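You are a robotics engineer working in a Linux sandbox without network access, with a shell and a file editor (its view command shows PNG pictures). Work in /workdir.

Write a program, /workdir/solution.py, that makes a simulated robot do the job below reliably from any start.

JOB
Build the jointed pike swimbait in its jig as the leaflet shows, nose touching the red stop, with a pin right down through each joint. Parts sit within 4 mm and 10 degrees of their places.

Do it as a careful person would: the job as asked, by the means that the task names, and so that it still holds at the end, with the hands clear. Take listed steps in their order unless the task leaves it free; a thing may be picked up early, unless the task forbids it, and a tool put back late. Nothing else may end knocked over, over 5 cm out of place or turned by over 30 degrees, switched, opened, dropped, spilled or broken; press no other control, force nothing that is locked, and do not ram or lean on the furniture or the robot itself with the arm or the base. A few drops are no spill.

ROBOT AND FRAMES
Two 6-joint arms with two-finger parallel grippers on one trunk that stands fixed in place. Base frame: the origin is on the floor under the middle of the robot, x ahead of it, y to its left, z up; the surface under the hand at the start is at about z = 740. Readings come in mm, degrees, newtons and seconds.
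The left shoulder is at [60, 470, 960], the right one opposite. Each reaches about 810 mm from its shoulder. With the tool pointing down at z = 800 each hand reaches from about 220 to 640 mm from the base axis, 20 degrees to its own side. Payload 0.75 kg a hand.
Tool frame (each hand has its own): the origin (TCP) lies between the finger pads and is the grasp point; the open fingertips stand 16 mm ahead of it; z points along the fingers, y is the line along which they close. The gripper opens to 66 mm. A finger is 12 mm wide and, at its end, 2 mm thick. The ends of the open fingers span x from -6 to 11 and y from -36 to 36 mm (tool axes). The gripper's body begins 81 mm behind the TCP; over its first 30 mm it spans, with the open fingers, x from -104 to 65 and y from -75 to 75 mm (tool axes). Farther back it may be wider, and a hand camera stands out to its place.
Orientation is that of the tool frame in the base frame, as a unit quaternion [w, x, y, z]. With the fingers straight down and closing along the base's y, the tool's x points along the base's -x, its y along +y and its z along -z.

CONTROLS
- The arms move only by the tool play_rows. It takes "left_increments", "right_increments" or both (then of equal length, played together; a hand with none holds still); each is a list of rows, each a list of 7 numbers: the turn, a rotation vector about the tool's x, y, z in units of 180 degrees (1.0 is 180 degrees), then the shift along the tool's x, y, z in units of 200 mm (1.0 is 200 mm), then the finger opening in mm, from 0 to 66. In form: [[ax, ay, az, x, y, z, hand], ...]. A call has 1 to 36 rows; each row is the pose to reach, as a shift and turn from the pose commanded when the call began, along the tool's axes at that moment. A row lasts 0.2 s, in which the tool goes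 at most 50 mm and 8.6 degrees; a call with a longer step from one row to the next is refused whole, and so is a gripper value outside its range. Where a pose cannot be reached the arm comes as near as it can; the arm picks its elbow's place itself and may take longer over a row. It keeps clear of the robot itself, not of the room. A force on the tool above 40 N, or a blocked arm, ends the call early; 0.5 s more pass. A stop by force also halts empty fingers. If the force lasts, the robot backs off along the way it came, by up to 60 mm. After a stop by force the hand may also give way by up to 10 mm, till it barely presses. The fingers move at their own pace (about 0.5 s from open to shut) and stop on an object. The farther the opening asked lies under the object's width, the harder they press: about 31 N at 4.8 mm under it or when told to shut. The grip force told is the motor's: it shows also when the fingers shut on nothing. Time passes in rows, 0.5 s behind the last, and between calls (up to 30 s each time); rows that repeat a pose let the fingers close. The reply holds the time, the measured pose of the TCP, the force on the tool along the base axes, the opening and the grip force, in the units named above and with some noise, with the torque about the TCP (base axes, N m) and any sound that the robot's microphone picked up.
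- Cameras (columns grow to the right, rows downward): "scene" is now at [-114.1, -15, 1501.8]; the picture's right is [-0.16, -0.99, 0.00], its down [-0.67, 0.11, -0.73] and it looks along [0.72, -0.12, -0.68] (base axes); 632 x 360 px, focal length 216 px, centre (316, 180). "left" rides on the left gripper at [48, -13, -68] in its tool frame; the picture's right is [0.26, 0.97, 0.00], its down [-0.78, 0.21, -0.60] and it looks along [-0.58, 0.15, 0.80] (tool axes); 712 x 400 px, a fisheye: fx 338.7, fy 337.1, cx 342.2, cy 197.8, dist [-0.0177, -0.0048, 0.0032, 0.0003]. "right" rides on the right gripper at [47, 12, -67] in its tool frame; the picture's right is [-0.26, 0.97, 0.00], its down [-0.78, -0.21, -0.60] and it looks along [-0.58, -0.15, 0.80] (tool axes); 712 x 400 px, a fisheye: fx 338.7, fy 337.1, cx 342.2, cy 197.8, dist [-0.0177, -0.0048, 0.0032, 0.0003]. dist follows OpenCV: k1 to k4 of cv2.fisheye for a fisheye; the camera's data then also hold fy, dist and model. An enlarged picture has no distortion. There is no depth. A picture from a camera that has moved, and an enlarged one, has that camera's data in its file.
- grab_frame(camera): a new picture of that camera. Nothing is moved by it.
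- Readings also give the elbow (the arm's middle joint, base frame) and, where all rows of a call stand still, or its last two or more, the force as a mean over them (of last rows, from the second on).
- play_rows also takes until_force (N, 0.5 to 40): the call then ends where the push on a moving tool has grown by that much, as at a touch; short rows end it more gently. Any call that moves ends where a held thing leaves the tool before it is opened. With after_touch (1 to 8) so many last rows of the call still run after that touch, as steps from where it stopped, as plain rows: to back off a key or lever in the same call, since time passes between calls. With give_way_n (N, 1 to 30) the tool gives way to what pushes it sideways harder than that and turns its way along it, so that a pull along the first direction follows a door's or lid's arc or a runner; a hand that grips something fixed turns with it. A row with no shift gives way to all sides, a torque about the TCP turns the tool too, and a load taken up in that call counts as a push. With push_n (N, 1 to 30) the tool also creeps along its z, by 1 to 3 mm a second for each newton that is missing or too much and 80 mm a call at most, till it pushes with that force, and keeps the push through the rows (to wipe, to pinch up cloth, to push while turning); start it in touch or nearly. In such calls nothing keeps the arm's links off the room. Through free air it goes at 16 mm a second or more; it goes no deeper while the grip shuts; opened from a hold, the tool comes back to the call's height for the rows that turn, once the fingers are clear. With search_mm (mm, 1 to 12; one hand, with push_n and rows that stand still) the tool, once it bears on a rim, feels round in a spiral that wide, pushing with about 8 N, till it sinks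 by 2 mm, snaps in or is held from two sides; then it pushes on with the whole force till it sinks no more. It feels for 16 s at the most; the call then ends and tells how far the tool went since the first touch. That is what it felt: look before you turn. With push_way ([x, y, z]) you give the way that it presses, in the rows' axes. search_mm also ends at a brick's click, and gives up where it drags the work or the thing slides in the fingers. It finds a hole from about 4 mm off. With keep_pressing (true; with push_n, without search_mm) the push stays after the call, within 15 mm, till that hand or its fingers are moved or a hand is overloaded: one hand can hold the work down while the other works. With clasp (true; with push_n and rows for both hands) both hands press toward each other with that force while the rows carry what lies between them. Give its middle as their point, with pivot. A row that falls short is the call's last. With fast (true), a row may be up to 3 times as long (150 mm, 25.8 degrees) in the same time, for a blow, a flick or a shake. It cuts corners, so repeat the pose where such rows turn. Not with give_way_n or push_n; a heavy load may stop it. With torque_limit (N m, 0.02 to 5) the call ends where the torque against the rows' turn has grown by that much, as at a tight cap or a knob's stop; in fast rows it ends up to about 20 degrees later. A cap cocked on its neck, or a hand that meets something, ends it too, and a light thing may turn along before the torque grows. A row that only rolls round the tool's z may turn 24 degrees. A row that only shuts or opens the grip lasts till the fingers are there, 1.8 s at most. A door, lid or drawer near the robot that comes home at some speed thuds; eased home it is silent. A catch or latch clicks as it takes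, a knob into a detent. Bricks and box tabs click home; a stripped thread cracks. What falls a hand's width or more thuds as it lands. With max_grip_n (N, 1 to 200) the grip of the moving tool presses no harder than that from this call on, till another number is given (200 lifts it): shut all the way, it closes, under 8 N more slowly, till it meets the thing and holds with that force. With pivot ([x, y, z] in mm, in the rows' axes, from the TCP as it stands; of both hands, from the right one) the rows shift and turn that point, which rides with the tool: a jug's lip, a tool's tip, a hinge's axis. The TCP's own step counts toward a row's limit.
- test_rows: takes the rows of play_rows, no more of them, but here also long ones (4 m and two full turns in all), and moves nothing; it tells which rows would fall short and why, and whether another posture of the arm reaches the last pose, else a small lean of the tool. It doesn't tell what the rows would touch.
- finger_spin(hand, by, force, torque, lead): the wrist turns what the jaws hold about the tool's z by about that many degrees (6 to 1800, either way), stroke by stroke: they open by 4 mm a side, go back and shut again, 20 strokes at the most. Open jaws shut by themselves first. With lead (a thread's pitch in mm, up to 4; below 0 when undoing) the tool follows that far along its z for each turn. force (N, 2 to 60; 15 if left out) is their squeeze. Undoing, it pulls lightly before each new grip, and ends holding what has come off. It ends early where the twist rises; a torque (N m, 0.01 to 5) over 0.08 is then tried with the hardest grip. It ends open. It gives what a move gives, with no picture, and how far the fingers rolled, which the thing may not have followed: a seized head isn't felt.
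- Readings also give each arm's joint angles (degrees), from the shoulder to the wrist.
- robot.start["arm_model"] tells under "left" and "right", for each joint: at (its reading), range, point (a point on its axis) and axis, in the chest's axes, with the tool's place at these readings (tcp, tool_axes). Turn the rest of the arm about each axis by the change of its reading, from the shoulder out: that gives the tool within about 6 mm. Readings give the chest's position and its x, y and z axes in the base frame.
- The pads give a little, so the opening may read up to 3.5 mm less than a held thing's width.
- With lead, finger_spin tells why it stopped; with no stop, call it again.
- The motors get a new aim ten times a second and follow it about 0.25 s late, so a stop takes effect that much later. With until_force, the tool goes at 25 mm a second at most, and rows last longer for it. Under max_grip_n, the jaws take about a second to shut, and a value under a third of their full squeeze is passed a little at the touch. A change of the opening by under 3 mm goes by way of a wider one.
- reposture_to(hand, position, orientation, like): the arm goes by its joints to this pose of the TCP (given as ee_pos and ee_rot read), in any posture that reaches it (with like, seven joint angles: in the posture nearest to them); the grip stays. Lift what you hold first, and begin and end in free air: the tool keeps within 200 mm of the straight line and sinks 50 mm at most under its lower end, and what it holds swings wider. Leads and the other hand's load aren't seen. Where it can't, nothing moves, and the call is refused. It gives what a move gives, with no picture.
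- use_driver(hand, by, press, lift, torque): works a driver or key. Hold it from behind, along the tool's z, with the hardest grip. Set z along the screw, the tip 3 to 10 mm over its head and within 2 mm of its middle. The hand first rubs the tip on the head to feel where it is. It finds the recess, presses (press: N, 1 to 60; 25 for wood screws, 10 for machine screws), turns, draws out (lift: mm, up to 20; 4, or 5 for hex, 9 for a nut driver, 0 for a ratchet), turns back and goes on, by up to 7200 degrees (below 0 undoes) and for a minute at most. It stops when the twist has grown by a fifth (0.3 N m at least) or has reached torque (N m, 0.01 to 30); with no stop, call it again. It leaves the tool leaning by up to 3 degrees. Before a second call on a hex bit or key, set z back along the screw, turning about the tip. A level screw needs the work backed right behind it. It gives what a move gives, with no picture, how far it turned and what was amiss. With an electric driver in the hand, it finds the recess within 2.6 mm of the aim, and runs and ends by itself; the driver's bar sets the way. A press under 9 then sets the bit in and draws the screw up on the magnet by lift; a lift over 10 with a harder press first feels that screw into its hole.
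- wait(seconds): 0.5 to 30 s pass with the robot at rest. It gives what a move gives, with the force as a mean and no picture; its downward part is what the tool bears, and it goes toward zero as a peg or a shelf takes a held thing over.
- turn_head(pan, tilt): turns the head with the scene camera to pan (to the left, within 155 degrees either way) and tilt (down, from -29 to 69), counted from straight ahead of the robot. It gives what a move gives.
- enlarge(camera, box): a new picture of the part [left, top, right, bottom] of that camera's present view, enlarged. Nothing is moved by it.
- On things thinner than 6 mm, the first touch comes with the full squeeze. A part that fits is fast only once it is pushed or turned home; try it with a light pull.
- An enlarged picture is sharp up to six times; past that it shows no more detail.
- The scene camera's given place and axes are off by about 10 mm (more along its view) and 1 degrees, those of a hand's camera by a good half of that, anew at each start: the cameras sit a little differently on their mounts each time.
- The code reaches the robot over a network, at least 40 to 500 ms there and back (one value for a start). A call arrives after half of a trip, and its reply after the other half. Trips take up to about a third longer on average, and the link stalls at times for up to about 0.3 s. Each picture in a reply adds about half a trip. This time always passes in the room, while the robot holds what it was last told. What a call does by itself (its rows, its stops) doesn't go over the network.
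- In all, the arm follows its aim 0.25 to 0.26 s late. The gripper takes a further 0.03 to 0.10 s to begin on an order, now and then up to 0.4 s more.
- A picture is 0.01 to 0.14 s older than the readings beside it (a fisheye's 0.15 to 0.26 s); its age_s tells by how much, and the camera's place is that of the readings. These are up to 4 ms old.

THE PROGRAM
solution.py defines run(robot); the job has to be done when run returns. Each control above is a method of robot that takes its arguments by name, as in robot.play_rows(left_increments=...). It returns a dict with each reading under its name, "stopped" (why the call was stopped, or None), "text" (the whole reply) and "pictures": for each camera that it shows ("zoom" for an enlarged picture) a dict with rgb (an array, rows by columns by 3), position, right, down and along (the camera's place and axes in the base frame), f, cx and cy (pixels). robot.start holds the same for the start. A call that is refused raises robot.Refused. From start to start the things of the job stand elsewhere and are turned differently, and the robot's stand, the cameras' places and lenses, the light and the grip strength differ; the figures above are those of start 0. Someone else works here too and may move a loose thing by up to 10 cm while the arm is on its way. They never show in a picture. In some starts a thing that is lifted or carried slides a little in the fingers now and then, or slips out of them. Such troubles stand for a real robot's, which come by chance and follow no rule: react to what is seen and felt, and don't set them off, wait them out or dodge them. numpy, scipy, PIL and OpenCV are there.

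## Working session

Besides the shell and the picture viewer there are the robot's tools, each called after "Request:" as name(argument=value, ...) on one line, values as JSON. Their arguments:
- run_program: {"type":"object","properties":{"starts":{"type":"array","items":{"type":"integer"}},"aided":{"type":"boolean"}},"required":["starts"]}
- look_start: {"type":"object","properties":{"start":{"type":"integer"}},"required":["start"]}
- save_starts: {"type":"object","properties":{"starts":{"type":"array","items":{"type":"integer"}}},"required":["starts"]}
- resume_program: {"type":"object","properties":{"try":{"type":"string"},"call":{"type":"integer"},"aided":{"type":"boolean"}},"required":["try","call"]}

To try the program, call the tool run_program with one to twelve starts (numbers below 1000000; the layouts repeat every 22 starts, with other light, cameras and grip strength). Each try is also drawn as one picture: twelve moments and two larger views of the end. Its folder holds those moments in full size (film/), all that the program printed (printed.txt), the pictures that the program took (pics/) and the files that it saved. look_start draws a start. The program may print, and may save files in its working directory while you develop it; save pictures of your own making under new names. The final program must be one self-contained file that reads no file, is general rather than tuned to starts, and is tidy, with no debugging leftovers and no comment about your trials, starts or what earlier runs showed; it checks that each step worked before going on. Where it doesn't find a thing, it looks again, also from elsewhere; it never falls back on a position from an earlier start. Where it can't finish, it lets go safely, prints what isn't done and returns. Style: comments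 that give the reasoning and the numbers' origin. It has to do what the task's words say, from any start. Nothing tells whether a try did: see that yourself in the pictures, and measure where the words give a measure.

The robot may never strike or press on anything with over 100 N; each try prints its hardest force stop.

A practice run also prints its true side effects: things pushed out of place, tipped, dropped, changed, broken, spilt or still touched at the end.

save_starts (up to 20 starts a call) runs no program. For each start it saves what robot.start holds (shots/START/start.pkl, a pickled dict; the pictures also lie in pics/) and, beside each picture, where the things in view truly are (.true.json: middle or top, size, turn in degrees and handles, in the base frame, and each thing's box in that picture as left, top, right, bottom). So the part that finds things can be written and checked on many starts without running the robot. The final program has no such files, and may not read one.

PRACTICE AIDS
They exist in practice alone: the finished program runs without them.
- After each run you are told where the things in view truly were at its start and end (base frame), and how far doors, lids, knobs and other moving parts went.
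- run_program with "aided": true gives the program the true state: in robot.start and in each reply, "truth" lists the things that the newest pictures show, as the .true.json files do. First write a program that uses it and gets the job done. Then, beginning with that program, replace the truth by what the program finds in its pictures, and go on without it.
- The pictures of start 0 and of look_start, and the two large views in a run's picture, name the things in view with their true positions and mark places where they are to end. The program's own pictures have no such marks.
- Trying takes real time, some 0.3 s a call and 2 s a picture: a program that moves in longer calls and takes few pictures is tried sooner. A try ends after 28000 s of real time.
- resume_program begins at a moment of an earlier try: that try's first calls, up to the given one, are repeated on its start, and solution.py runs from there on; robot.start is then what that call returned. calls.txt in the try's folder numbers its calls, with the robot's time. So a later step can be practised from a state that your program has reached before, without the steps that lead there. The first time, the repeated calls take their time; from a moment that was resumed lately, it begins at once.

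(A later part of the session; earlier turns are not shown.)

```bash
cd /workdir && cat src/h_hands.py
```

```text
# ---------------------------------------------------------------------------------------------
# Looking, travelling, taking and leaving.
# ---------------------------------------------------------------------------------------------

SPINS = pose(axes=turn(Z, np.arange(0, 360, 10)))  # a pin may be turned any way about its shaft
ASKEW = list(itertools.product((0, -8, 8, -16, 16, -24, 24), (0, -12, 12, -24, 24)))
LIGHT_GRIP = 4  # N; a part held so slips in the fingers before the board slides on the table


def kind_of(name):
    return name.rstrip(' 123')


class Hands:
    """Both arms and the cameras at work in the room."""

    def __init__(self, robot):
        self.link = Link(robot)
        self.arms = [Arm(self.link, side) for side in ('left', 'right')]
        self.room = self.scene_lens = None
        self.scene_fix = np.eye(4)  # takes the scene camera's given pose to the one that suits the bench
        self.built = []  # the names of the parts that are in their places

    @property
    def anchors(self):
        return [self.room.bench, *(self.room.parts[name] for name in self.built)]

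    # ----- travelling

    def travel(self, arm, goal):
        """Takes a hand through free air to a pose. If need be the other makes way, and this one goes round."""
        for aside in (None, self.room.other_than(arm), arm):
            if aside:
                self.park(aside)
            angles = self.room.route(arm, goal)
            if angles is not None:
                arm.sweep(angles)
                return self.check_hold(arm)
        raise Trouble(f'no free way for the {arm.side} arm')

    @staticmethod
    def parking(arm):
        """Beside the table's work area and out of the scene camera's view of it."""
        return pose([330, 540 * arm.outward, 1000], DOWN)

    def is_parked(self, arm):
        return norm(place_of(arm.reading) - place_of(self.parking(arm))) < 80

    def park(self, arm):
        if not self.is_parked(arm):
            angles = self.room.route(arm, self.parking(arm)) if self.room else None
            if angles is None:
                if place_of(arm.tool)[2] < 900:  # above that there is nothing on the table
                    arm.glide(shifted(arm.tool, 70 * Z), step=12)
                start, end = arm.joints(arm.reading), arm.joints(self.parking(arm))
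                angles = start + np.linspace(0, 1, 13)[1:, None] * (end - start)
            arm.sweep(angles)

    def make_room(self, arm, tools):
        """Parks the other hand if it is near any of the poses that this one is going to."""
        if self.room.gaps_to_other(arm, np.array(tools)).min() < 30:
            self.park(self.room.other_than(arm))

    # ----- the scene camera

    def scene_view(self, point, width):
        lens = self.scene_lens
        middle, half = lens.pixels(carry(inverse(self.scene_fix), point)), width / 2 / lens.pixel_mm(point)
        half = np.array([half, half * lens.size[1] / lens.size[0]])
        middle = np.clip(middle, half, lens.size - half)
        view = View(self.link.picture('scene', [int(n) for n in (*(middle - half), *(middle + half))]))
        view.pose = self.scene_fix @ view.pose
        return view

    def find_room(self):
        """Finds the bench, looking straight ahead first, and notes the parts that stand in its holders."""
        for pan, tilt in ((5, 50), (-15, 45), (25, 45), (5, 60)):
            self.link.call('turn_head', pan=pan, tilt=tilt)
            self.scene_lens = View(self.link.picture('scene'))
            mats = patches(colour_mask(self.scene_lens, 'mat'), 300)
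            for middle in (self.scene_lens.on_level(mat.mean(0), BOARD_Z) for mat in mats):
                if not 250 < middle[0] < 900:
                    continue
                view = self.scene_view(middle, 1100)
                given = view.pose
                bench = find_bench(view)
                if bench:
                    self.scene_fix, self.room = view.pose @ inverse(given), Room(bench, self.arms)
                    self.room.parts = {name: self.holstered(name) for name in HOLDERS}
                    return view
        raise Trouble('the board with the jig is nowhere to be seen')

    def holstered(self, name):
        """A pin or fin as it stands in its holder."""
        return Thing(SHAPES[kind_of(name)], self.room.bench.pose @ pose(HOLDERS[name]), slack([1, 1, 0.7], 4))

    def overview(self):
        """The whole table with the hands out of the way. The scene camera is set right against the bench anew."""
        for arm in self.arms:
            self.park(arm)
        view = self.scene_view(carry(self.room.bench.pose, [127, 20, 0]), 1100)
        given = inverse(self.scene_fix) @ view.pose
        fit([view], [self.room.bench], beliefs(view), 12, self.room.things)
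        self.scene_fix = view.pose @ inverse(given)
        return view

    def free_colour(self, view, kind):
        """The pixels of a kind's colour that no known part explains."""
        colour = colour_mask(view, kind)
        for part in self.room.parts.values():
            colour &= cv2.dilate(np.uint8(view.cover(part)), np.ones((5, 5))) == 0
        return colour

    def spots(self, view, kind):
        """The middles of free patches that have a kind's colour and size, and aren't on the leaflet."""
        least, most = (200, np.inf) if kind in SEGMENTS else (10, 150) if kind == 'pin' else (50, 2500)  # square mm
        spots = []
        for patch in patches(self.free_colour(view, kind), 12):
            spot = view.on_level(patch.mean(0), BOARD_Z + (15 if kind in SEGMENTS else 3))
            x, y, _ = carry(inverse(self.room.bench.pose), spot)
            if least < len(patch) * view.pixel_mm(spot) ** 2 < most and -260 < y < (190 if -190 < x < 430 else 300):
                spots.append(spot)
        return spots

    def identify(self, views, spot, names):
        """Which of some parts lies at a spot of the first view: the score, the name and the thing."""
        ground, colour = Ground(self.room.things), self.free_colour(views[0], kind_of(names[0]))
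        found = {name: recognise(views, ground, spot, colour, kind_of(name)) for name in names}
        name = max(found, key=lambda name: found[name][0])
        return found[name][0], name, found[name][1]

    def survey(self, overview):
        """Finds the loose segments in enlarged pictures of the overview's green patches."""
        wanted, spots = list(SEGMENTS), self.spots(overview, 'head')
        while spots and wanted:
            view = self.scene_view(spots[0], 470)
            in_sight = [spot for spot in self.spots(view, 'head') if view.shows(spot, 60)]
            spots = [spot for spot in spots[1:] if not view.shows(spot, 70)]
            for _ in range(len(wanted) + len(in_sight)):
                if not in_sight or not wanted:
                    break
                score, name, part = self.identify([view], in_sight.pop(0), wanted)
                if score > 0.55:
                    self.room.parts[name] = part
                    wanted.remove(name)
                    # Two segments that touch make one patch: what is left of it is the other one.
                    in_sight = [spot for spot in self.spots(view, 'head') if view.shows(spot, 60)]

    # ----- looking for what has moved or fallen

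    def search(self):
        """Ever closer pictures of the board and the table round it: the scene camera's, then the hands'."""
        def tiles(xs, ys):
            return carry(self.room.bench.pose, sorted(([x, y, -15] for x in xs for y in ys), key=lambda at: abs(at[0] - 150) + abs(at[1])))

        yield self.overview()
        for spot in tiles((-170, 130, 430), (-130, 90)):
            for arm in self.arms:
                self.park(arm)
            yield self.scene_view(spot, 440)
        for spot in tiles(range(-190, 500, 130), (-130, -20, 100)):
            with contextlib.suppress(Trouble):
                yield self.look_down(spot)

    def look_down(self, spot, across=None):
        """A steep view of a spot, from the nearer hand if it can."""
        nearer, farther = sorted(self.arms, key=lambda arm: norm(arm.shoulder - spot))
        self.park(farther)
        try:
            return self.go_see(nearer, spot + np.outer([0, 30], Z), across, slant=35)
        except Trouble:
            self.park(nearer)
            return self.go_see(farther, spot + np.outer([0, 30], Z), across, slant=35)

    def examine(self, spot, names):
        """Looks at a spot from two sides, and notes which of some parts lies there, and how."""
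        kind, views, found = kind_of(names[0]), [], []
        for _ in range(2):
            views.append(self.look_down(spot, views[0].pose[:3, 2] if views else None))
        for view, other in (views, views[::-1]):
            for seen in self.spots(view, kind):
                if norm(view.pixels(seen) - view.pixels(spot)) * view.pixel_mm(spot) < 35:
                    found.append(self.identify([view, other], view.on_level(view.pixels(seen), spot[2]), names))
        score, name, part = max(found, key=lambda best: best[0], default=(0, None, None))
        if score > 0.38:  # the jig glares from above, and a pale underside shows no edge against it
            part.doubt = part.doubt + slack(1, 2)
            self.room.parts[name] = part

    def seek(self, name):
        """Looks for a pin or fin in its holder; True if it stands there."""
        part = self.holstered(name)
        self.overview()
        view = self.scene_view(part.centre, 440)
        self.align(view, 8)
        if self.track([view], part, 3) > 0.5:
            self.room.parts[name] = part
        return name in self.room.parts

    def find(self, name):
        """Looks for a part that is not where it was believed to be. A segment that has fallen may have
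        knocked others away, so every green patch that no part explains is examined."""
        room, kind = self.room, kind_of(name)
        names = [name] if name in HOLDERS else [other for other in SEGMENTS if other not in self.built]
        if name in HOLDERS and self.seek(name):
            return
        for view in self.search():
            passed = []
            while name not in room.parts or name in SEGMENTS:
                spots = [spot for spot in self.spots(view, kind) if all(norm(spot - old) > 10 for old in passed)]
                if not spots:
                    break
                passed.append(spots[0])
                score, _, part = self.identify([view], spots[0], [name])
                if score > 0.35 or name in SEGMENTS:
                    room.unknown = [Thing(plain_box(-40, 40, -40, 40, -40, 35), pose(spot)) for spot in [part.centre, *spots[1:]]]
                    with contextlib.suppress(Trouble):
                        self.examine(part.centre if name in SEGMENTS else carry(part.pose, [0, 0, 0]), names)
                    room.unknown = []
            if name in room.parts:
                return
        raise Trouble(f'the {name} is nowhere to be seen')

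    # ----- the hands' cameras

    def align(self, view, reach, rolls=(0,), scales=(1,)):
        """Moves a view till the bench and what is built lie right in it; tells how well they do."""
        believed, anchors, things = beliefs(view), self.anchors, self.room.things
        view.pose = inverse(slide(view, anchors, reach, things, rolls, scales)[0]) @ view.pose
        if reach > 20:
            view.pose = inverse(slide(view, anchors, 12, things, (-2, 0, 2), (0.97, 1, 1.03))[0]) @ view.pose
        fit([view], anchors, believed, min(reach, 7), things)
        return match([view], anchors, things)

    def look(self, arm, point=None, width=None):
        """A picture from a hand, set right against the bench. The arm learns from it where it is."""
        view = arm.look(point, width)
        believed = view.pose, view.doubt
        # How far off the things ahead may show, from the doubt in the camera's place and aim.
        blur = np.sqrt(np.trace(view.doubt[:3, :3])) + 150 * np.sqrt(np.trace(view.doubt[3:, 3:]))
        for reach in (min(4 + 2 * blur, 60), 60):
            wide = reach > 20
            if self.align(view, reach, *([(-8, -4, 0, 4, 8), (0.92, 1, 1.08)] if wide else [])) > 0.4:
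                arm.learn(view)
                break
            view.pose, view.doubt = believed
        other = self.room.other_than(arm)
        view.riders += [(finger.shape, inverse(view.pose) @ finger.pose) for finger in other.fingers(other.tool)]
        return view

    def go_see(self, arm, points, across=None, skip=0, slant=55):
        """Brings a hand to where its camera shows some points, passing over the best few places if told."""
        arm.opening = 0 if arm.held else OPEN
        for tool in itertools.islice(self.room.viewpoints(arm, points, across, slant), skip, skip + 8):
            angles = self.room.route(arm, tool)
            if angles is not None:
                arm.sweep(angles)
                return self.look(arm)
        raise Trouble(f'the {arm.side} hand finds no place to look from')

    def prepare(self, arm):
        """Finds the camera's mount, and the arm's errors from two views of the jig."""
        jig = carry(self.room.bench.pose, [[60 if arm.side == 'left' else 240, y, 0] for y in (-20, 20)])
        arm.opening, sight, mounted = OPEN, None, False
        for looks in range(1, 6):
            self.travel(arm, next(tool for tool in self.room.viewpoints(arm, jig + 50 * Z, sight)))
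            mounted = mounted or arm.find_mount(arm.look())
            sight = self.look(arm).pose[:3, 2]
            if mounted and looks >= 2 and arm.is_placed():
                return
        raise Trouble(f"the {arm.side} hand's camera can't make out the jig")

    def track(self, views, part, reach):
        """Fits a part that should be within reach mm of its believed pose; tells how well it shows."""
        believed, things = beliefs(part), self.room.things
        part.pose = slide(views[0], [part], reach, things)[0] @ part.pose
        fit(views, [part], believed, 3, things)
        return match(views, [part], things)

    def measure_grip(self, arm, views):
        """The pads fix the held part across them; along them it may have shifted and swung."""
        part, things, pads, axes = arm.held, self.room.things, carry(arm.tool, PADS), axes_of(arm.tool)
        believed, fits = part.pose, []

        def settle_from(start):
            part.pose = start
            fit(views, [part], {part: (start, slack([1.5, 0.8, 1.5], [3, 6, 3], axes, part.centre - pads))}, 2.5, things)
            fits.append((np.mean([match([view], [part], things) for view in views]), part.pose))

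        settle_from(believed)
        if fits[0][0] < 0.72:
            # Most often nothing has changed, so another pose has to match clearly better.
            fits[0], part.pose = (fits[0][0] + 0.04, fits[0][1]), believed
            for start in search_plane(views, part, things, pads, axes)[:3]:
                settle_from(start)
        score, part.pose = max(fits, key=lambda found: found[0])
        if score < 0.4:
            arm.follow()
            raise Trouble(f"the part in the {arm.side} hand can't be made out")
        arm.regard(arm.tool)
        return score

    def holds_as_planned(self, arm, views):
        """Measures the grip. False if the part has swung so far that its way has to be planned anew."""
        planned = arm.grip
        self.measure_grip(arm, views)
        return angle_between(planned, arm.grip) < 10

    # ----- taking and leaving

    def holder_of(self, name):
        return next((arm for arm in self.arms if arm.held and arm.held is self.room.parts.get(name)), None)

    def check_hold(self, arm):
        if arm.held and arm.width < 0.4 * arm.grasp.width:
            name = next(name for name, part in self.room.parts.items() if part is arm.held)
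            arm.held = None
            del self.room.parts[name]
            raise Trouble(f'the {name} has slipped out of the {arm.side} hand')

    def aim(self, name, arm, grasp, tool):
        """Looks at a part that is about to be taken, and moves the tool's planned pose along with it.
        Gives None if the part has to be planned for anew."""
        part, reach = self.room.parts[name], 12 if name in SEGMENTS else 5
        before, giver = part.pose, self.holder_of(name)
        view = self.look(arm) if name in SEGMENTS else self.look(arm, part.centre, 100)
        if not view.shows(carry(part.pose, grasp.point), 30):
            return tool  # to a camera under the hand, the part shows only from nearer by
        if giver:
            self.measure_grip(giver, [view, self.look(giver, part.centre, 100)])
        else:
            loose = slack([reach / 4, reach / 4, reach / 12], [1, 1, reach / 4])
            part.doubt = part.doubt + (slack(0.7, 1) if self.is_holstered(name) else loose)
            if self.track([view], part, reach) < 0.35:
                part.pose = before
                if name not in self.built:
                    del self.room.parts[name]
                    return None
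        moved = carry(part.pose, grasp.point) - carry(before, grasp.point)
        # A pin or fin that stands upright shows end on, which tells little of its angle.
        keeps_angle = name in HOLDERS and (name in self.built or self.is_holstered(name))
        goal = shifted(tool, moved) if keeps_angle else part.pose @ inverse(before) @ tool
        return goal if norm(moved) < 8 and angle_between(goal, tool) < 12 else None

    def is_holstered(self, name):
        """Whether a part stands in one of the holders."""
        part = self.room.parts[name]
        places = [place for holder, place in HOLDERS.items() if kind_of(holder) == kind_of(name)]
        return any(norm(carry(self.room.bench.pose, place) - place_of(part.pose)) < 8 for place in places) and part.pose[2, 2] > 0.9

    def take(self, name, arm, grasp, tool, way=Z, force=200):
        """Comes in to a grasp from some way off, looking twice, and grips. False if the part had moved."""
        part = self.room.parts[name]
        arm.opening = OPEN
        self.travel(arm, shifted(tool, 55 * way))
        tool = self.aim(name, arm, grasp, tool)
        if tool is not None:
            arm.opening = wide_enough(grasp.width)
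            arm.settle(shifted(tool, 28 * way), within=2.5, height=6)
            tool = self.aim(name, arm, grasp, tool)
        if tool is None:
            return False
        for _ in range(3):
            arm.settle(shifted(tool, 8 * way), within=1.6, height=3.5)
            # Stepping down by the readings doesn't overshoot, and it stops on the part's holder.
            arm.sink(tool, step=4) if way is Z else arm.settle(tool, within=1.2, height=1.2)
            if norm(arm.miss(tool, PADS)) < 2.5:
                break
        if name in HOLDERS and abs(part.pose[2, 2]) < 0.7 and way is Z:
            arm.sink(shifted(tool, -5 * Z), force=3.5, step=2)  # a thin thing is only caught with the tips on the ground
        arm.set_fingers(0, force)
        if not max(grasp.width - 4, 0.4 * grasp.width) < arm.width < grasp.width + 3:
            width = arm.width
            self.let_go(arm, grasp.width, way)
            raise Trouble(f'the fingers shut to {width:.1f} mm instead of on the {name}')
        # The pads have centred the part and turned it square to them.
        grip, closing = inverse(arm.tool) @ part.pose, grasp.pose[:3, 1]
        if kind_of(name) == 'pin':
            grip, closing = (grip @ SPINS)[angle_between(grasp.pose @ grip @ SPINS, np.eye(4)).argmin()], np.sign(closing[1]) * Y
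        swing = np.cross(axes_of(grip) @ closing, Y)
        point = carry(grip, grasp.point)
        grip = shifted(turned_about(grip, spin(swing), point), -point * Y)
        arm.held, arm.grasp = part, grasp._replace(pose=inverse(grip))
        arm.follow()
        return True

    def let_go(self, arm, width, way=Z):
        """Opens the fingers a little, where they are, and draws them clear."""
        arm.relax()
        arm.held = None
        arm.set_fingers(wide_enough(width))
        arm.glide(shifted(arm.tool, 55 * way), step=12)

    def lower(self, arm, place):
        """Lets the held part down on its place. The grip eases, so that the part can lie flat."""
        point = carry(arm.grip, arm.held.pivot)
        arm.settle(shifted(place, 12 * Z) @ arm.grasp.pose, point, 1.5, 4)
        arm.sink(shifted(place, -2.5 * Z) @ arm.grasp.pose, point, step=5)
        arm.set_fingers(0, LIGHT_GRIP)

    def station_of(self, name):
        """How a part can be taken where it is."""
        part = self.room.parts[name]
        if kind_of(name) == 'pin' and abs(part.pose[2, 2]) < 0.7:
            shaft = part.pose[:3, 2]
            level = unit(np.cross(Z, shaft))
            return Station(pose(place_of(part.pose), np.array([np.cross(level, shaft), level, shaft]).T))
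        if kind_of(name) == 'pin':
            return Station(part.pose @ SPINS)
        if name in SEGMENTS or not self.is_holstered(name):
            return Station(part.pose, askew=ASKEW)
        if name == 'tail fin':
            return Station(part.pose, lever=3)
        # The dorsal fin's holder is at the edge of the reach. Its slot lets it lean by about 10 degrees,
        # and by more as it rises.
        leans = np.arange(-16, 17, 2)
        return Station(part.pose @ turned_about(np.eye(4), turn(X, leans), -10.6 * Z), (leans / 6) ** 2)

    def detours(self, name, effort):
        """The stations at which a part may stop on its way; the more effort, the more of them."""
        kind, part = kind_of(name), self.room.parts[name]
        if kind in SEGMENTS:
            return relays(self.room, part, [*STANDING, *FLANKS][:2 * effort]) if effort else []
        if kind == 'pin':
            return relays(self.room, part, STANDING[1:]) if effort == 2 else []
        return meetings(self.room) if effort == 2 or kind == 'tail fin' else []

    def plan(self, name, goal, arm=None):
        """The next move of a part toward its goal: the pick-up or, for a hand that holds it, the next stop."""
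        part, grasps, start = self.room.parts[name], GRASPS[kind_of(name)], self.station_of(name)
        for effort in range(3):
            if effort == 2:
                spares = spare_grasps(kind_of(name))
                costs = np.min([start.rate(self.room, hand, part, spares)[0] for hand in self.arms], 0)
                grasps = grasps + [grasp for grasp, cost in zip(spares, costs) if not grasp.fee or cost < min(costs) + 6]
            ways = Ways(self.room, part, grasps + ([arm.grasp] if arm else []), goal, self.detours(name, effort))
            cost, *move = ways.next_stop(arm) if arm else ways.pick_up(start)
            if cost < (np.inf if effort else 25):  # a relay alone costs 20
                return move
        raise Trouble(f'no hand can bring the {name} to its place')

    def pick_up(self, name, goal):
        if name not in self.room.parts:
            self.find(name)
        try:
            arm, grasp, tool = self.plan(name, goal)
        except Trouble:
            del self.room.parts[name]  # its pose may have been misjudged
            raise
        self.make_room(arm, [tool, shifted(tool, 60 * Z)])
        holstered = self.is_holstered(name)
        if self.take(name, arm, grasp, tool):
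            if holstered and not arm.draw_out(arm.held.pose[:3, 2], 18 if kind_of(name) == 'pin' else 11):
                self.let_go(arm, grasp.width)
                del self.room.parts[name]
                raise Trouble(f'the {name} sticks in its holder')
            arm.glide(shifted(arm.tool, (42 if holstered else 60) * Z), step=10)
            self.check_hold(arm)

    def hand_over(self, name, giver, grasp):
        taker, part = self.room.other_than(giver), giver.held
        tool = part.pose @ grasp.pose
        if self.take(name, taker, grasp, tool, -tool[:3, 2]):
            self.let_go(giver, giver.grasp.width, -giver.tool[:3, 2])

    def put_down(self, arm):
        """Lays a part that can't be used on the table, before the board."""
        spot = max(([350, y, TABLE_Z + 30] for y in arm.outward * np.arange(60, 420, 40)),
                   key=lambda spot: self.room.gaps(np.array([spot]), 20, [arm.held]))
        tool = pose(np.array(spot) + 70 * Z, DOWN)
        self.travel(arm, tool)
        for _ in range(2):
            arm.sink(shifted(tool, -90 * Z), step=5)
        self.let_go(arm, arm.width)

    def fetch(self, name, goal):
        """Brings a part over a station, by way of relays and the other hand if need be. Gives the hand."""
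        for _ in range(12):
            arm = self.holder_of(name)
            if arm is None:
                self.pick_up(name, goal)
                continue
            station, tool, grasp = self.plan(name, goal, arm)
            self.make_room(arm, [tool, shifted(tool, station.rise * Z)])
            self.travel(arm, shifted(tool, station.rise * Z))
            view = self.look(arm)
            # A hand's own camera sees small parts end on; they are measured later, with both cameras.
            if name in SEGMENTS and not self.holds_as_planned(arm, [view]):
                continue
            if station is goal:
                return arm
            if station.rise == 0:
                self.hand_over(name, arm, grasp)
            else:
                part = arm.held
                self.lower(arm, station.poses[0])
                self.let_go(arm, arm.grasp.width)
                part.pose, part.doubt = station.poses[0], slack([3, 3, 1], 4)
        raise Trouble(f'the {name} keeps getting away')
```

```bash
cd /workdir && cat src/i_job.py
```

```text
# ---------------------------------------------------------------------------------------------
# The job, in the leaflet's order.
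# ---------------------------------------------------------------------------------------------

STEPS = ('head', 'chest', 'pin 1', 'belly', 'pin 2', 'tail', 'pin 3', 'tail fin', 'dorsal fin')

# For each part that goes into a hole: its leading point, how far that goes down from the mouth, the
# height over the mouth at which it clears the segment's back, and the height over its seat at which it
# is let go. Pins and the dorsal fin drop the rest of the way; the tail fin hangs out and has to be pushed.
Entry = collections.namedtuple('Entry', 'tip depth hover last')
ENTRIES = {'pin': Entry([0, 0, -PIN_LENGTH], PIN_LENGTH - PIN_HEAD, 8, 13),
           'tail fin': Entry([0, 0, -10.3], 23.3, 5, -4),
           'dorsal fin': Entry([0, 0, -15], 12.7, 5.5, 0.7)}
# Where the parts lie along the channel when the joints' play of up to 3 mm is pushed shut.
CLOSED_UP = {'head': 0.0, 'chest': 61.9, 'belly': 112.3, 'tail': 157.8, 'tail fin': 157.8 + BEAD_SLOT_X}


class Job(Hands):
    def __init__(self, robot):
        super().__init__(robot)
        self.troubles = (Trouble, robot.Refused)
        self.is_ready = self.is_over = False
        self.faults, self.corrections = ['the fish has not been inspected'], 0

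    def host_of(self, name):
        """The segment that a pin or fin goes into."""
        return SEGMENTS[int(name[-1]) - 1] if kind_of(name) == 'pin' else 'tail'

    def place_for(self, name):
        """Where a part belongs, going by where the parts before it have come to lie."""
        bench, parts = self.room.bench.pose, self.room.parts
        if name == 'head':
            return bench
        if name in SEGMENTS:
            ahead = SEGMENTS[SEGMENTS.index(name) - 1]
            x, y, _ = carry(inverse(bench) @ parts[ahead].pose, [HOLE_X[ahead], 0, 20])
            # The eye's play lets each joint come a little back toward the channel's middle.
            return bench @ pose([x - EYE_X, y - np.clip(y, -0.5, 0.5), 0])
        host = self.host_of(name)
        spot = {'pin': [HOLE_X.get(host), 0, SEAT_Z + PIN_HEAD], 'tail fin': [BEAD_SLOT_X, 0, 22.3],
                'dorsal fin': [DORSAL_SLOT_X, 0, 42.3]}[kind_of(name)]
        return parts[host].pose @ pose(spot)

    # ----- measuring the fish

    def on_bench(self, name, point):
        return carry(inverse(self.room.bench.pose) @ self.room.parts[name].pose, point)

    def nose_gap(self):
        return self.on_bench('head', [0, 0, 13])[0]

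    def misfit(self, name):
        """How many mm a segment's eye lies off the hole ahead of it."""
        ahead = SEGMENTS[SEGMENTS.index(name) - 1]
        return norm((self.on_bench(name, [EYE_X, 0, 20]) - self.on_bench(ahead, [HOLE_X[ahead], 0, 20]))[:2])

    def stray(self, name):
        """How many mm a part's middle lies off its place in the straight fish: along, and sideways."""
        centre = SHAPES[name].centre
        return (self.on_bench(name, centre) - centre)[:2] - [CLOSED_UP[name], 0]

    def is_askew(self, name):
        """The job allows 10 degrees, of which the tail fin's sag takes up to 6."""
        return abs((self.on_bench(name, X) - self.on_bench(name, 0 * X))[1]) > np.sin(np.radians(6))

    @contextlib.contextmanager
    def moving_segments(self):
        """While the segments' believed poses change, pins and fins go with them."""
        parts = self.room.parts
        seats = {name: inverse(parts[self.host_of(name)].pose) @ parts[name].pose
                 for name in self.built if name not in SEGMENTS}
        yield [parts[name] for name in self.built if name in SEGMENTS]
        for name, seat in seats.items():
            parts[name].pose = parts[self.host_of(name)].pose @ seat

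    def review(self, views, *others):
        """Fits the fish anew, since its loose segments get nudged."""
        if not self.built:
            return
        along, things, gap, fits = self.room.bench.pose[:3, 0], self.room.things, max(0, self.nose_gap()), []
        with self.moving_segments() as segments:
            for segment in segments:
                segment.doubt = slack([1.5, 1.5, 0.2], [1.5, 0.3, 1.5], axes_of(segment.pose))
            believed = beliefs(*others, *segments, *views)
            # The rails keep the fish within 3 mm sideways, but it slides along the channel as far as the stop.
            for shift in sorted(np.r_[0, np.arange(0, gap + 26, 4) - gap], key=abs):
                for item, (frame, doubt) in believed.items():
                    item.pose, item.doubt = shifted(frame, shift * along * (item in segments)), doubt
                fit(views, [*others, *segments, self.room.bench], beliefs(*believed), 2.5, things)
                fits.append((match(views, segments, things) - 0.05 * bool(shift), beliefs(*believed)))
                if fits[-1][0] > 0.58:
                    break
            for item, (frame, doubt) in max(fits, key=lambda found: found[0])[1].items():
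                item.pose, item.doubt = frame, doubt

    def proud(self, name, views):
        """How many mm a pin or fin stands above its seat; None if it isn't in its hole at all."""
        part, place, things, fits = self.room.parts[name], self.place_for(name), self.room.things, []
        # The tail fin's weight makes it sag in its slot, and it can swing a little to either side.
        leans = turn(Z, np.array([0, -5, 5])) @ turn(Y, 4) if name == 'tail fin' else [np.eye(3)]
        for height, lean in itertools.product(np.arange(0, ENTRIES[kind_of(name)].depth - 2, 2.5), leans):
            part.pose = place @ pose(height * Z, lean)
            part.doubt = slack([0.4, 0.4, 1.5], 3, lever=part.centre - place_of(part.pose))
            fit(views, [part], beliefs(part), 2, things)
            fits.append((match(views, [part], things), part.pose))
        for score, part.pose in sorted(fits, key=lambda found: -found[0]):
            # An empty recess has the outline of a pin's head, but not its colour.
            if score > 0.45 and any(tint(view, part, kind_of(name), things) > 0.25 for view in views):
                return (place_of(part.pose) - place_of(place))[2]
        part.pose = place
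        return None

    def inspect(self):
        """Pictures of the fish from two sides, to which its segments are fitted."""
        bench, views = self.room.bench.pose, []
        for arm, across in zip(self.arms, (bench[:3, 0], bench[:3, 1])):
            self.go_see(arm, carry(bench, [[x, 0, 50] for x in (40, 120, 200)]), across)
            views += [self.look(arm, carry(bench, [x, 0, 28]), 150) for x in (55, 185)]
        self.review(views)
        return views

    def find(self, name):
        """What has fallen may have struck the fish, and knocked a segment that has no pin yet out of it."""
        if self.built:
            self.overview()
            view, parts = self.scene_view(carry(self.room.bench.pose, [110, 0, 20]), 440), self.room.parts
            self.review([view])
            loose = list(itertools.takewhile(SEGMENTS.__contains__, self.built[::-1]))
            if any(view.match(parts[segment], self.room.things)[0] < 0.35 for segment in loose):
                for segment in loose:
                    self.built.remove(segment)
                    del parts[segment]
                raise Trouble(f'the {loose[-1]} has been knocked out of its place')
        super().find(name)

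    # ----- the segments

    def add_segment(self, name):
        """Sets a segment down in the channel behind its place and slides it home."""
        # The tongue reaches 12 mm into the fork, and has to come down clear of it.
        run_up = pose([7 if name == 'head' else 20, 0, 0])
        arm = self.fetch(name, Station(self.place_for(name) @ run_up))
        arm.settle(shifted(self.place_for(name) @ run_up, 14 * Z) @ arm.grasp.pose, within=3, height=4)
        view = self.look(arm)
        if self.holds_as_planned(arm, [view]):
            self.review([view])
            self.lower(arm, self.place_for(name) @ run_up)
            self.built.append(name)
            self.slide_home(name, arm, self.place_for(name))

    def slide(self, name, arm, place):
        """Slides a lightly held part of the fish to a place, at the height that it has, and lets it go."""
        part, along = arm.held, place[:3, 0]
        goal, point = place @ arm.grasp.pose, carry(arm.grip, part.pivot)
        goal = shifted(goal, (-arm.miss(goal, point)[2] - 0.5) * Z)
        for behind in np.arange(-arm.miss(goal, point) @ along - 6, 1, -6):
            arm.glide(shifted(goal, behind * along), step=2)
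        for _ in range(4):
            short, aside, _ = arm.miss(goal, point) @ axes_of(place)
            if short > -1.2 and abs(aside) < 0.8:
                break
            arm.nudge(axes_of(place) @ [0.7 * min(short, 0), 0.7 * aside, 0], point)
        self.let_go(arm, arm.grasp.width)
        if name in SEGMENTS:
            part.pose, part.doubt = place, slack([3, 2, 0.3], [2, 0.5, 3], axes_of(place))
        else:
            part.pose, part = self.place_for(name), self.room.parts[self.host_of(name)]
            part.doubt = slack([1, 2, 0.3], [2, 0.5, 4], axes_of(place))
        view = self.look(arm)
        self.track([view], part, 10)
        self.review([view])

    def slide_home(self, name, arm, place):
        """Slides a segment along a line through its place, till the fish ahead of it is closed up to the stop."""
        bench = self.room.bench.pose
        with self.moving_segments() as segments:
            for ahead, segment in zip(SEGMENTS[:SEGMENTS.index(name)], segments):
                segment.pose = shifted(segment.pose, -max(0, self.stray(ahead)[0]) * bench[:3, 0])
        # Pushed hard, a soft arm swerves; so it goes only just beyond the touch.
        self.slide(name, arm, shifted(place, (CLOSED_UP[name] - 0.7 - carry(inverse(bench), place_of(place))[0]) * bench[:3, 0]))

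    def hand_at(self, name, grasps, station):
        """The hand that gets most easily at a part of the fish, its grasp and its tool's pose."""
        costs, tools = zip(*(station.rate(self.room, arm, self.room.parts[name], grasps) for arm in self.arms))
        hand, index = np.unravel_index(np.argmin(costs), np.shape(costs))
        if np.isinf(costs[hand][index]):
            raise Trouble(f'no hand can get at the {name} in the jig')
        self.make_room(self.arms[hand], [tools[hand][index], shifted(tools[hand][index], 60 * Z)])
        return self.arms[hand], grasps[index], tools[hand][index]

    def grab(self, name, force):
        """Takes a part of the fish where it lies. Gives the hand, or None if the part was not as believed."""
        station = Station(self.room.parts[name].pose, lever=np.inf if name in SEGMENTS else 15)
        arm, grasp, tool = self.hand_at(name, GRASPS[name], station)
        return arm if self.take(name, arm, grasp, tool, force=force) else None

    def true_up(self, name, centred=False):
        """Takes a part lightly, and slides it to its place at the joint or in the channel's middle."""
        arm, bench = self.grab(name, LIGHT_GRIP), self.room.bench.pose
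        if arm and name in SEGMENTS:
            self.slide_home(name, arm, bench if centred else self.place_for(name))
        elif arm:
            self.slide(name, arm, bench @ pose(self.on_bench(name, [0, 0, 0]) * [1, 0, 1]))

    # ----- the pins and fins

    def sight(self, name, arm, watcher):
        """Measures the held part against the segment that it goes into, with both hands' cameras.
        True if the watching hand shows both of them clearly."""
        part, (tip, depth, *_) = arm.held, ENTRIES[kind_of(name)]
        self.check_hold(arm)
        middle = (part.centre + carry(self.place_for(name), tip) + depth * Z) / 2
        views = [self.look(hand, middle, 100) for hand in (watcher, arm)]
        self.measure_grip(arm, views)
        part.doubt = slack(0.7, 3, lever=part.centre - carry(arm.tool, PADS))
        self.review(views, part)
        arm.regard(views[1].pose @ inverse(arm.mount))
        arm.learn(views[1])
        host, things = self.room.parts[self.host_of(name)], self.room.things
        return match(views[:1], [part], things) > 0.45 and match(views[:1], [host], things) > 0.55

    def tool_for(self, name, arm, height):
        """The tool's pose that holds the part so many mm straight over its place."""
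        place = self.place_for(name)
        if kind_of(name) == 'pin':
            swing = spin(np.cross(arm.held.pose[:3, 2], place[:3, 2]))
            place = pose(place_of(place), swing @ axes_of(arm.held.pose))
        return place @ pose(height * Z) @ arm.grasp.pose

    def tip_of(self, name):
        """Where the leading point of a pin or fin is, from the middle of its hole's mouth."""
        tip, depth, *_ = ENTRIES[kind_of(name)]
        return carry(self.room.parts[name].pose, tip) - carry(self.place_for(name) @ pose(depth * Z), tip)

    def add_insert(self, name):
        """Steers a pin or fin into its hole, while the other hand looks on along the closing axis."""
        kind = kind_of(name)
        tip, depth, hover, _ = ENTRIES[kind]
        place = shifted(self.place_for(name), (6 if kind == 'pin' else 2) * Z)
        goal = Station(place @ SPINS if kind == 'pin' else place, sights=tip - np.outer([1, 6, 12], Z), lever=15)
        arm = self.fetch(name, goal)
        watcher, mouth, planned = self.room.other_than(arm), carry(self.place_for(name), tip) + depth * Z, arm.grip
        arm.land(self.tool_for(name, arm, depth + hover + 4), carry(arm.grip, tip), 0, tries=1)
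        for skip in (0, 4, 15):
            self.go_see(watcher, mouth + np.outer([5, 25, 50], Z), np.cross(Z, arm.tool[:3, 1]), skip)
            if self.sight(name, arm, watcher):
                break
        else:
            raise Trouble(f"the {name} and its hole can't be made out")
        for _ in range(12):
            if angle_of(planned[:3, 2], arm.grip[:3, 2]) > 10:
                return arm.glide(shifted(arm.tool, 30 * Z))  # it has swung in the fingers: plan anew
            arm.land(self.tool_for(name, arm, depth + hover), carry(arm.grip, tip), 0.8)
            if self.sight(name, arm, watcher) and norm(self.tip_of(name)[:2]) < 1.0 and self.enter(name, arm, watcher):
                self.built.append(name)
                self.push_home(name, arm)
                return self.seat(name, watcher)
        raise Trouble(f"the {name} doesn't find its hole")

    def enter(self, name, arm, watcher):
        """Lets the part down into the mouth of its hole; True if it is in."""
        tip, depth, *_ = ENTRIES[kind_of(name)]
        # Under load the hand gives way by up to 3 mm unread, so by the readings it takes more to be in.
        if arm.sink(self.tool_for(name, arm, depth - 7), carry(arm.grip, tip)):
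            return True
        return self.sight(name, arm, watcher) and self.tip_of(name)[2] < -1.5 and norm(self.tip_of(name)[:2]) < 1.5

    def push_home(self, name, arm):
        arm.sink(self.tool_for(name, arm, ENTRIES[kind_of(name)].last), force=7, step=5)
        self.let_go(arm, arm.grasp.width)

    def seat(self, name, watcher):
        """Checks that a pin or fin is right down, and presses it home if it isn't."""
        for tries in range(4):
            if tries:
                self.go_see(watcher, place_of(self.place_for(name)) + np.outer([5, 25], Z), self.room.bench.pose[:3, 0])
            view = self.look(watcher, place_of(self.place_for(name)), 100)
            self.review([view])
            proud = self.proud(name, [view])
            if proud is None and tries:
                self.built.remove(name)
                del self.room.parts[name]
                raise Trouble(f'the {name} is not in its hole')
            if proud is None:
                continue
            if proud < 2.5:
                return
            if kind_of(name) != 'pin':
                arm = self.grab(name, 200)
                if arm:
                    self.push_home(name, arm)
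            elif proud > 17 or tries:  # a pin that stands this high rests on the tongue, beside the eye
                self.true_up(SEGMENTS[int(name[-1])])
            else:
                self.press(name)

    def has_dropped_in(self, name):
        """Whether a pin or fin that has gone missing has fallen into its hole."""
        place = self.place_for(name)
        watcher, farther = sorted(self.arms, key=lambda arm: norm(arm.shoulder - place_of(place)))
        self.park(farther)
        self.go_see(watcher, place_of(place) + np.outer([5, 25], Z), place[:3, 1])
        self.room.parts[name] = Thing(SHAPES[kind_of(name)], place)
        self.built.append(name)
        with contextlib.suppress(Trouble):
            self.seat(name, watcher)
        return name in self.built

    def press(self, name):
        """Presses a pin down with the tips of the shut fingers."""
        part = self.room.parts[name]
        arm, grasp, tool = self.hand_at(name, grasps_at([0, 0, 0], 18, Y, 0, range(-25, 30, 5)), Station(part.pose @ SPINS))
        arm.opening = 0
        self.travel(arm, shifted(tool, 45 * Z))
        self.look(arm)
        arm.land(shifted(tool, 3 * Z), PADS, 1.2)
        arm.sink(shifted(tool, place_of(self.place_for(name)) - place_of(part.pose) - 5 * Z), force=7, step=4)
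        arm.glide(shifted(arm.tool, 55 * Z), step=12)

    # ----- the whole

    def begin(self):
        self.room = None
        for arm in self.arms:
            self.park(arm)
        self.survey(self.find_room())
        for arm in reversed(self.arms):
            self.prepare(arm)
            if arm.side == 'right':
                self.park(arm)
        self.is_ready = True

    def step(self, name):
        if name in SEGMENTS:
            return self.add_segment(name)
        if name not in self.room.parts and self.has_dropped_in(name):
            return
        if kind_of(name) == 'pin' and not self.holder_of(name):
            # A pin's point finds the eye from 2.2 mm off.
            behind = SEGMENTS[int(name[-1])]
            for _ in range(3):
                if self.misfit(behind) > 1.7:
                    self.true_up(behind)
        self.add_insert(name)

    def finish(self):
        """Inspects the fish and sets one thing right; self.faults tells what the inspection showed."""
        views = self.inspect()
        heights = {name: self.proud(name, views) for name in STEPS if name not in SEGMENTS}
        standing = [name for name, height in heights.items() if height is None or height > 2.5]
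        # The job allows 4 mm, and these measures are good to about 1 mm.
        astray = [name for name in CLOSED_UP if norm(self.stray(name)) > 2.6 or self.is_askew(name)]
        self.faults = [f'the {name} is not right down' for name in standing]
        self.faults += [f'the {name} lies askew or off its place' for name in astray]
        self.faults += ['the nose is off the stop'] * int(self.nose_gap() > 0.8)
        self.corrections += 1
        if not self.faults or self.corrections > 12:
            self.is_over = True
        elif standing:
            self.seat(standing[0], self.arms[0])
        elif self.nose_gap() > 0.8 or self.stray('belly')[0] > 1.5:
            self.true_up('belly', centred=True)  # pushed from farther back, the tail swings out
        elif astray[0] in ('tail', 'tail fin'):
            # The tail is swung to the middle by its fin, where the hand's errors count least.
            sideways = abs(self.stray('tail fin')[1]) > max(1.5, self.stray('tail')[0]) or self.is_askew('tail fin')
            self.true_up('tail fin' if sideways else 'tail', centred=True)
        else:
            self.true_up(astray[0], centred=True)

    def recover(self):
        """After a trouble: notes what has slipped, lets go of the fish and draws both hands clear."""
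        for arm in self.arms if self.room else ():
            with contextlib.suppress(*self.troubles):
                self.check_hold(arm)
            with contextlib.suppress(*self.troubles):
                if arm.held in (*self.anchors, self.room.other_than(arm).held) if arm.held else arm.width < 10:
                    self.let_go(arm, arm.width)
                elif self.room.gaps(*arm.balls(arm.tool, arm.width), [arm.held]) < 25 or arm.held and arm.held.centre[2] < 880:
                    arm.glide(shifted(arm.tool, 50 * Z))

    def work(self):
        """Does the next thing that is to be done, till all is done or one thing has failed too often."""
        tries = collections.Counter()
        while not self.is_over:
            name = next((name for name in STEPS if name not in self.built), 'finish') if self.is_ready else 'begin'
            tries[name] += 1
            if tries[name] > (18 if name == 'finish' else 8):
                break
            try:
                self.begin() if name == 'begin' else self.finish() if name == 'finish' else self.step(name)
            except self.troubles as trouble:
                print(f'{name}: {trouble}')
                self.recover()
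        for arm in self.arms:
            with contextlib.suppress(*self.troubles):
                if arm.held:
                    self.put_down(arm)
            with contextlib.suppress(*self.troubles):
                self.park(arm)
        faults = [f'the {name} is not in' for name in STEPS if name not in self.built] or self.faults
        print('Not done: ' + '; '.join(faults) + '.' if faults else 'The swimbait is built.')


def run(robot):
    Job(robot).work()
```

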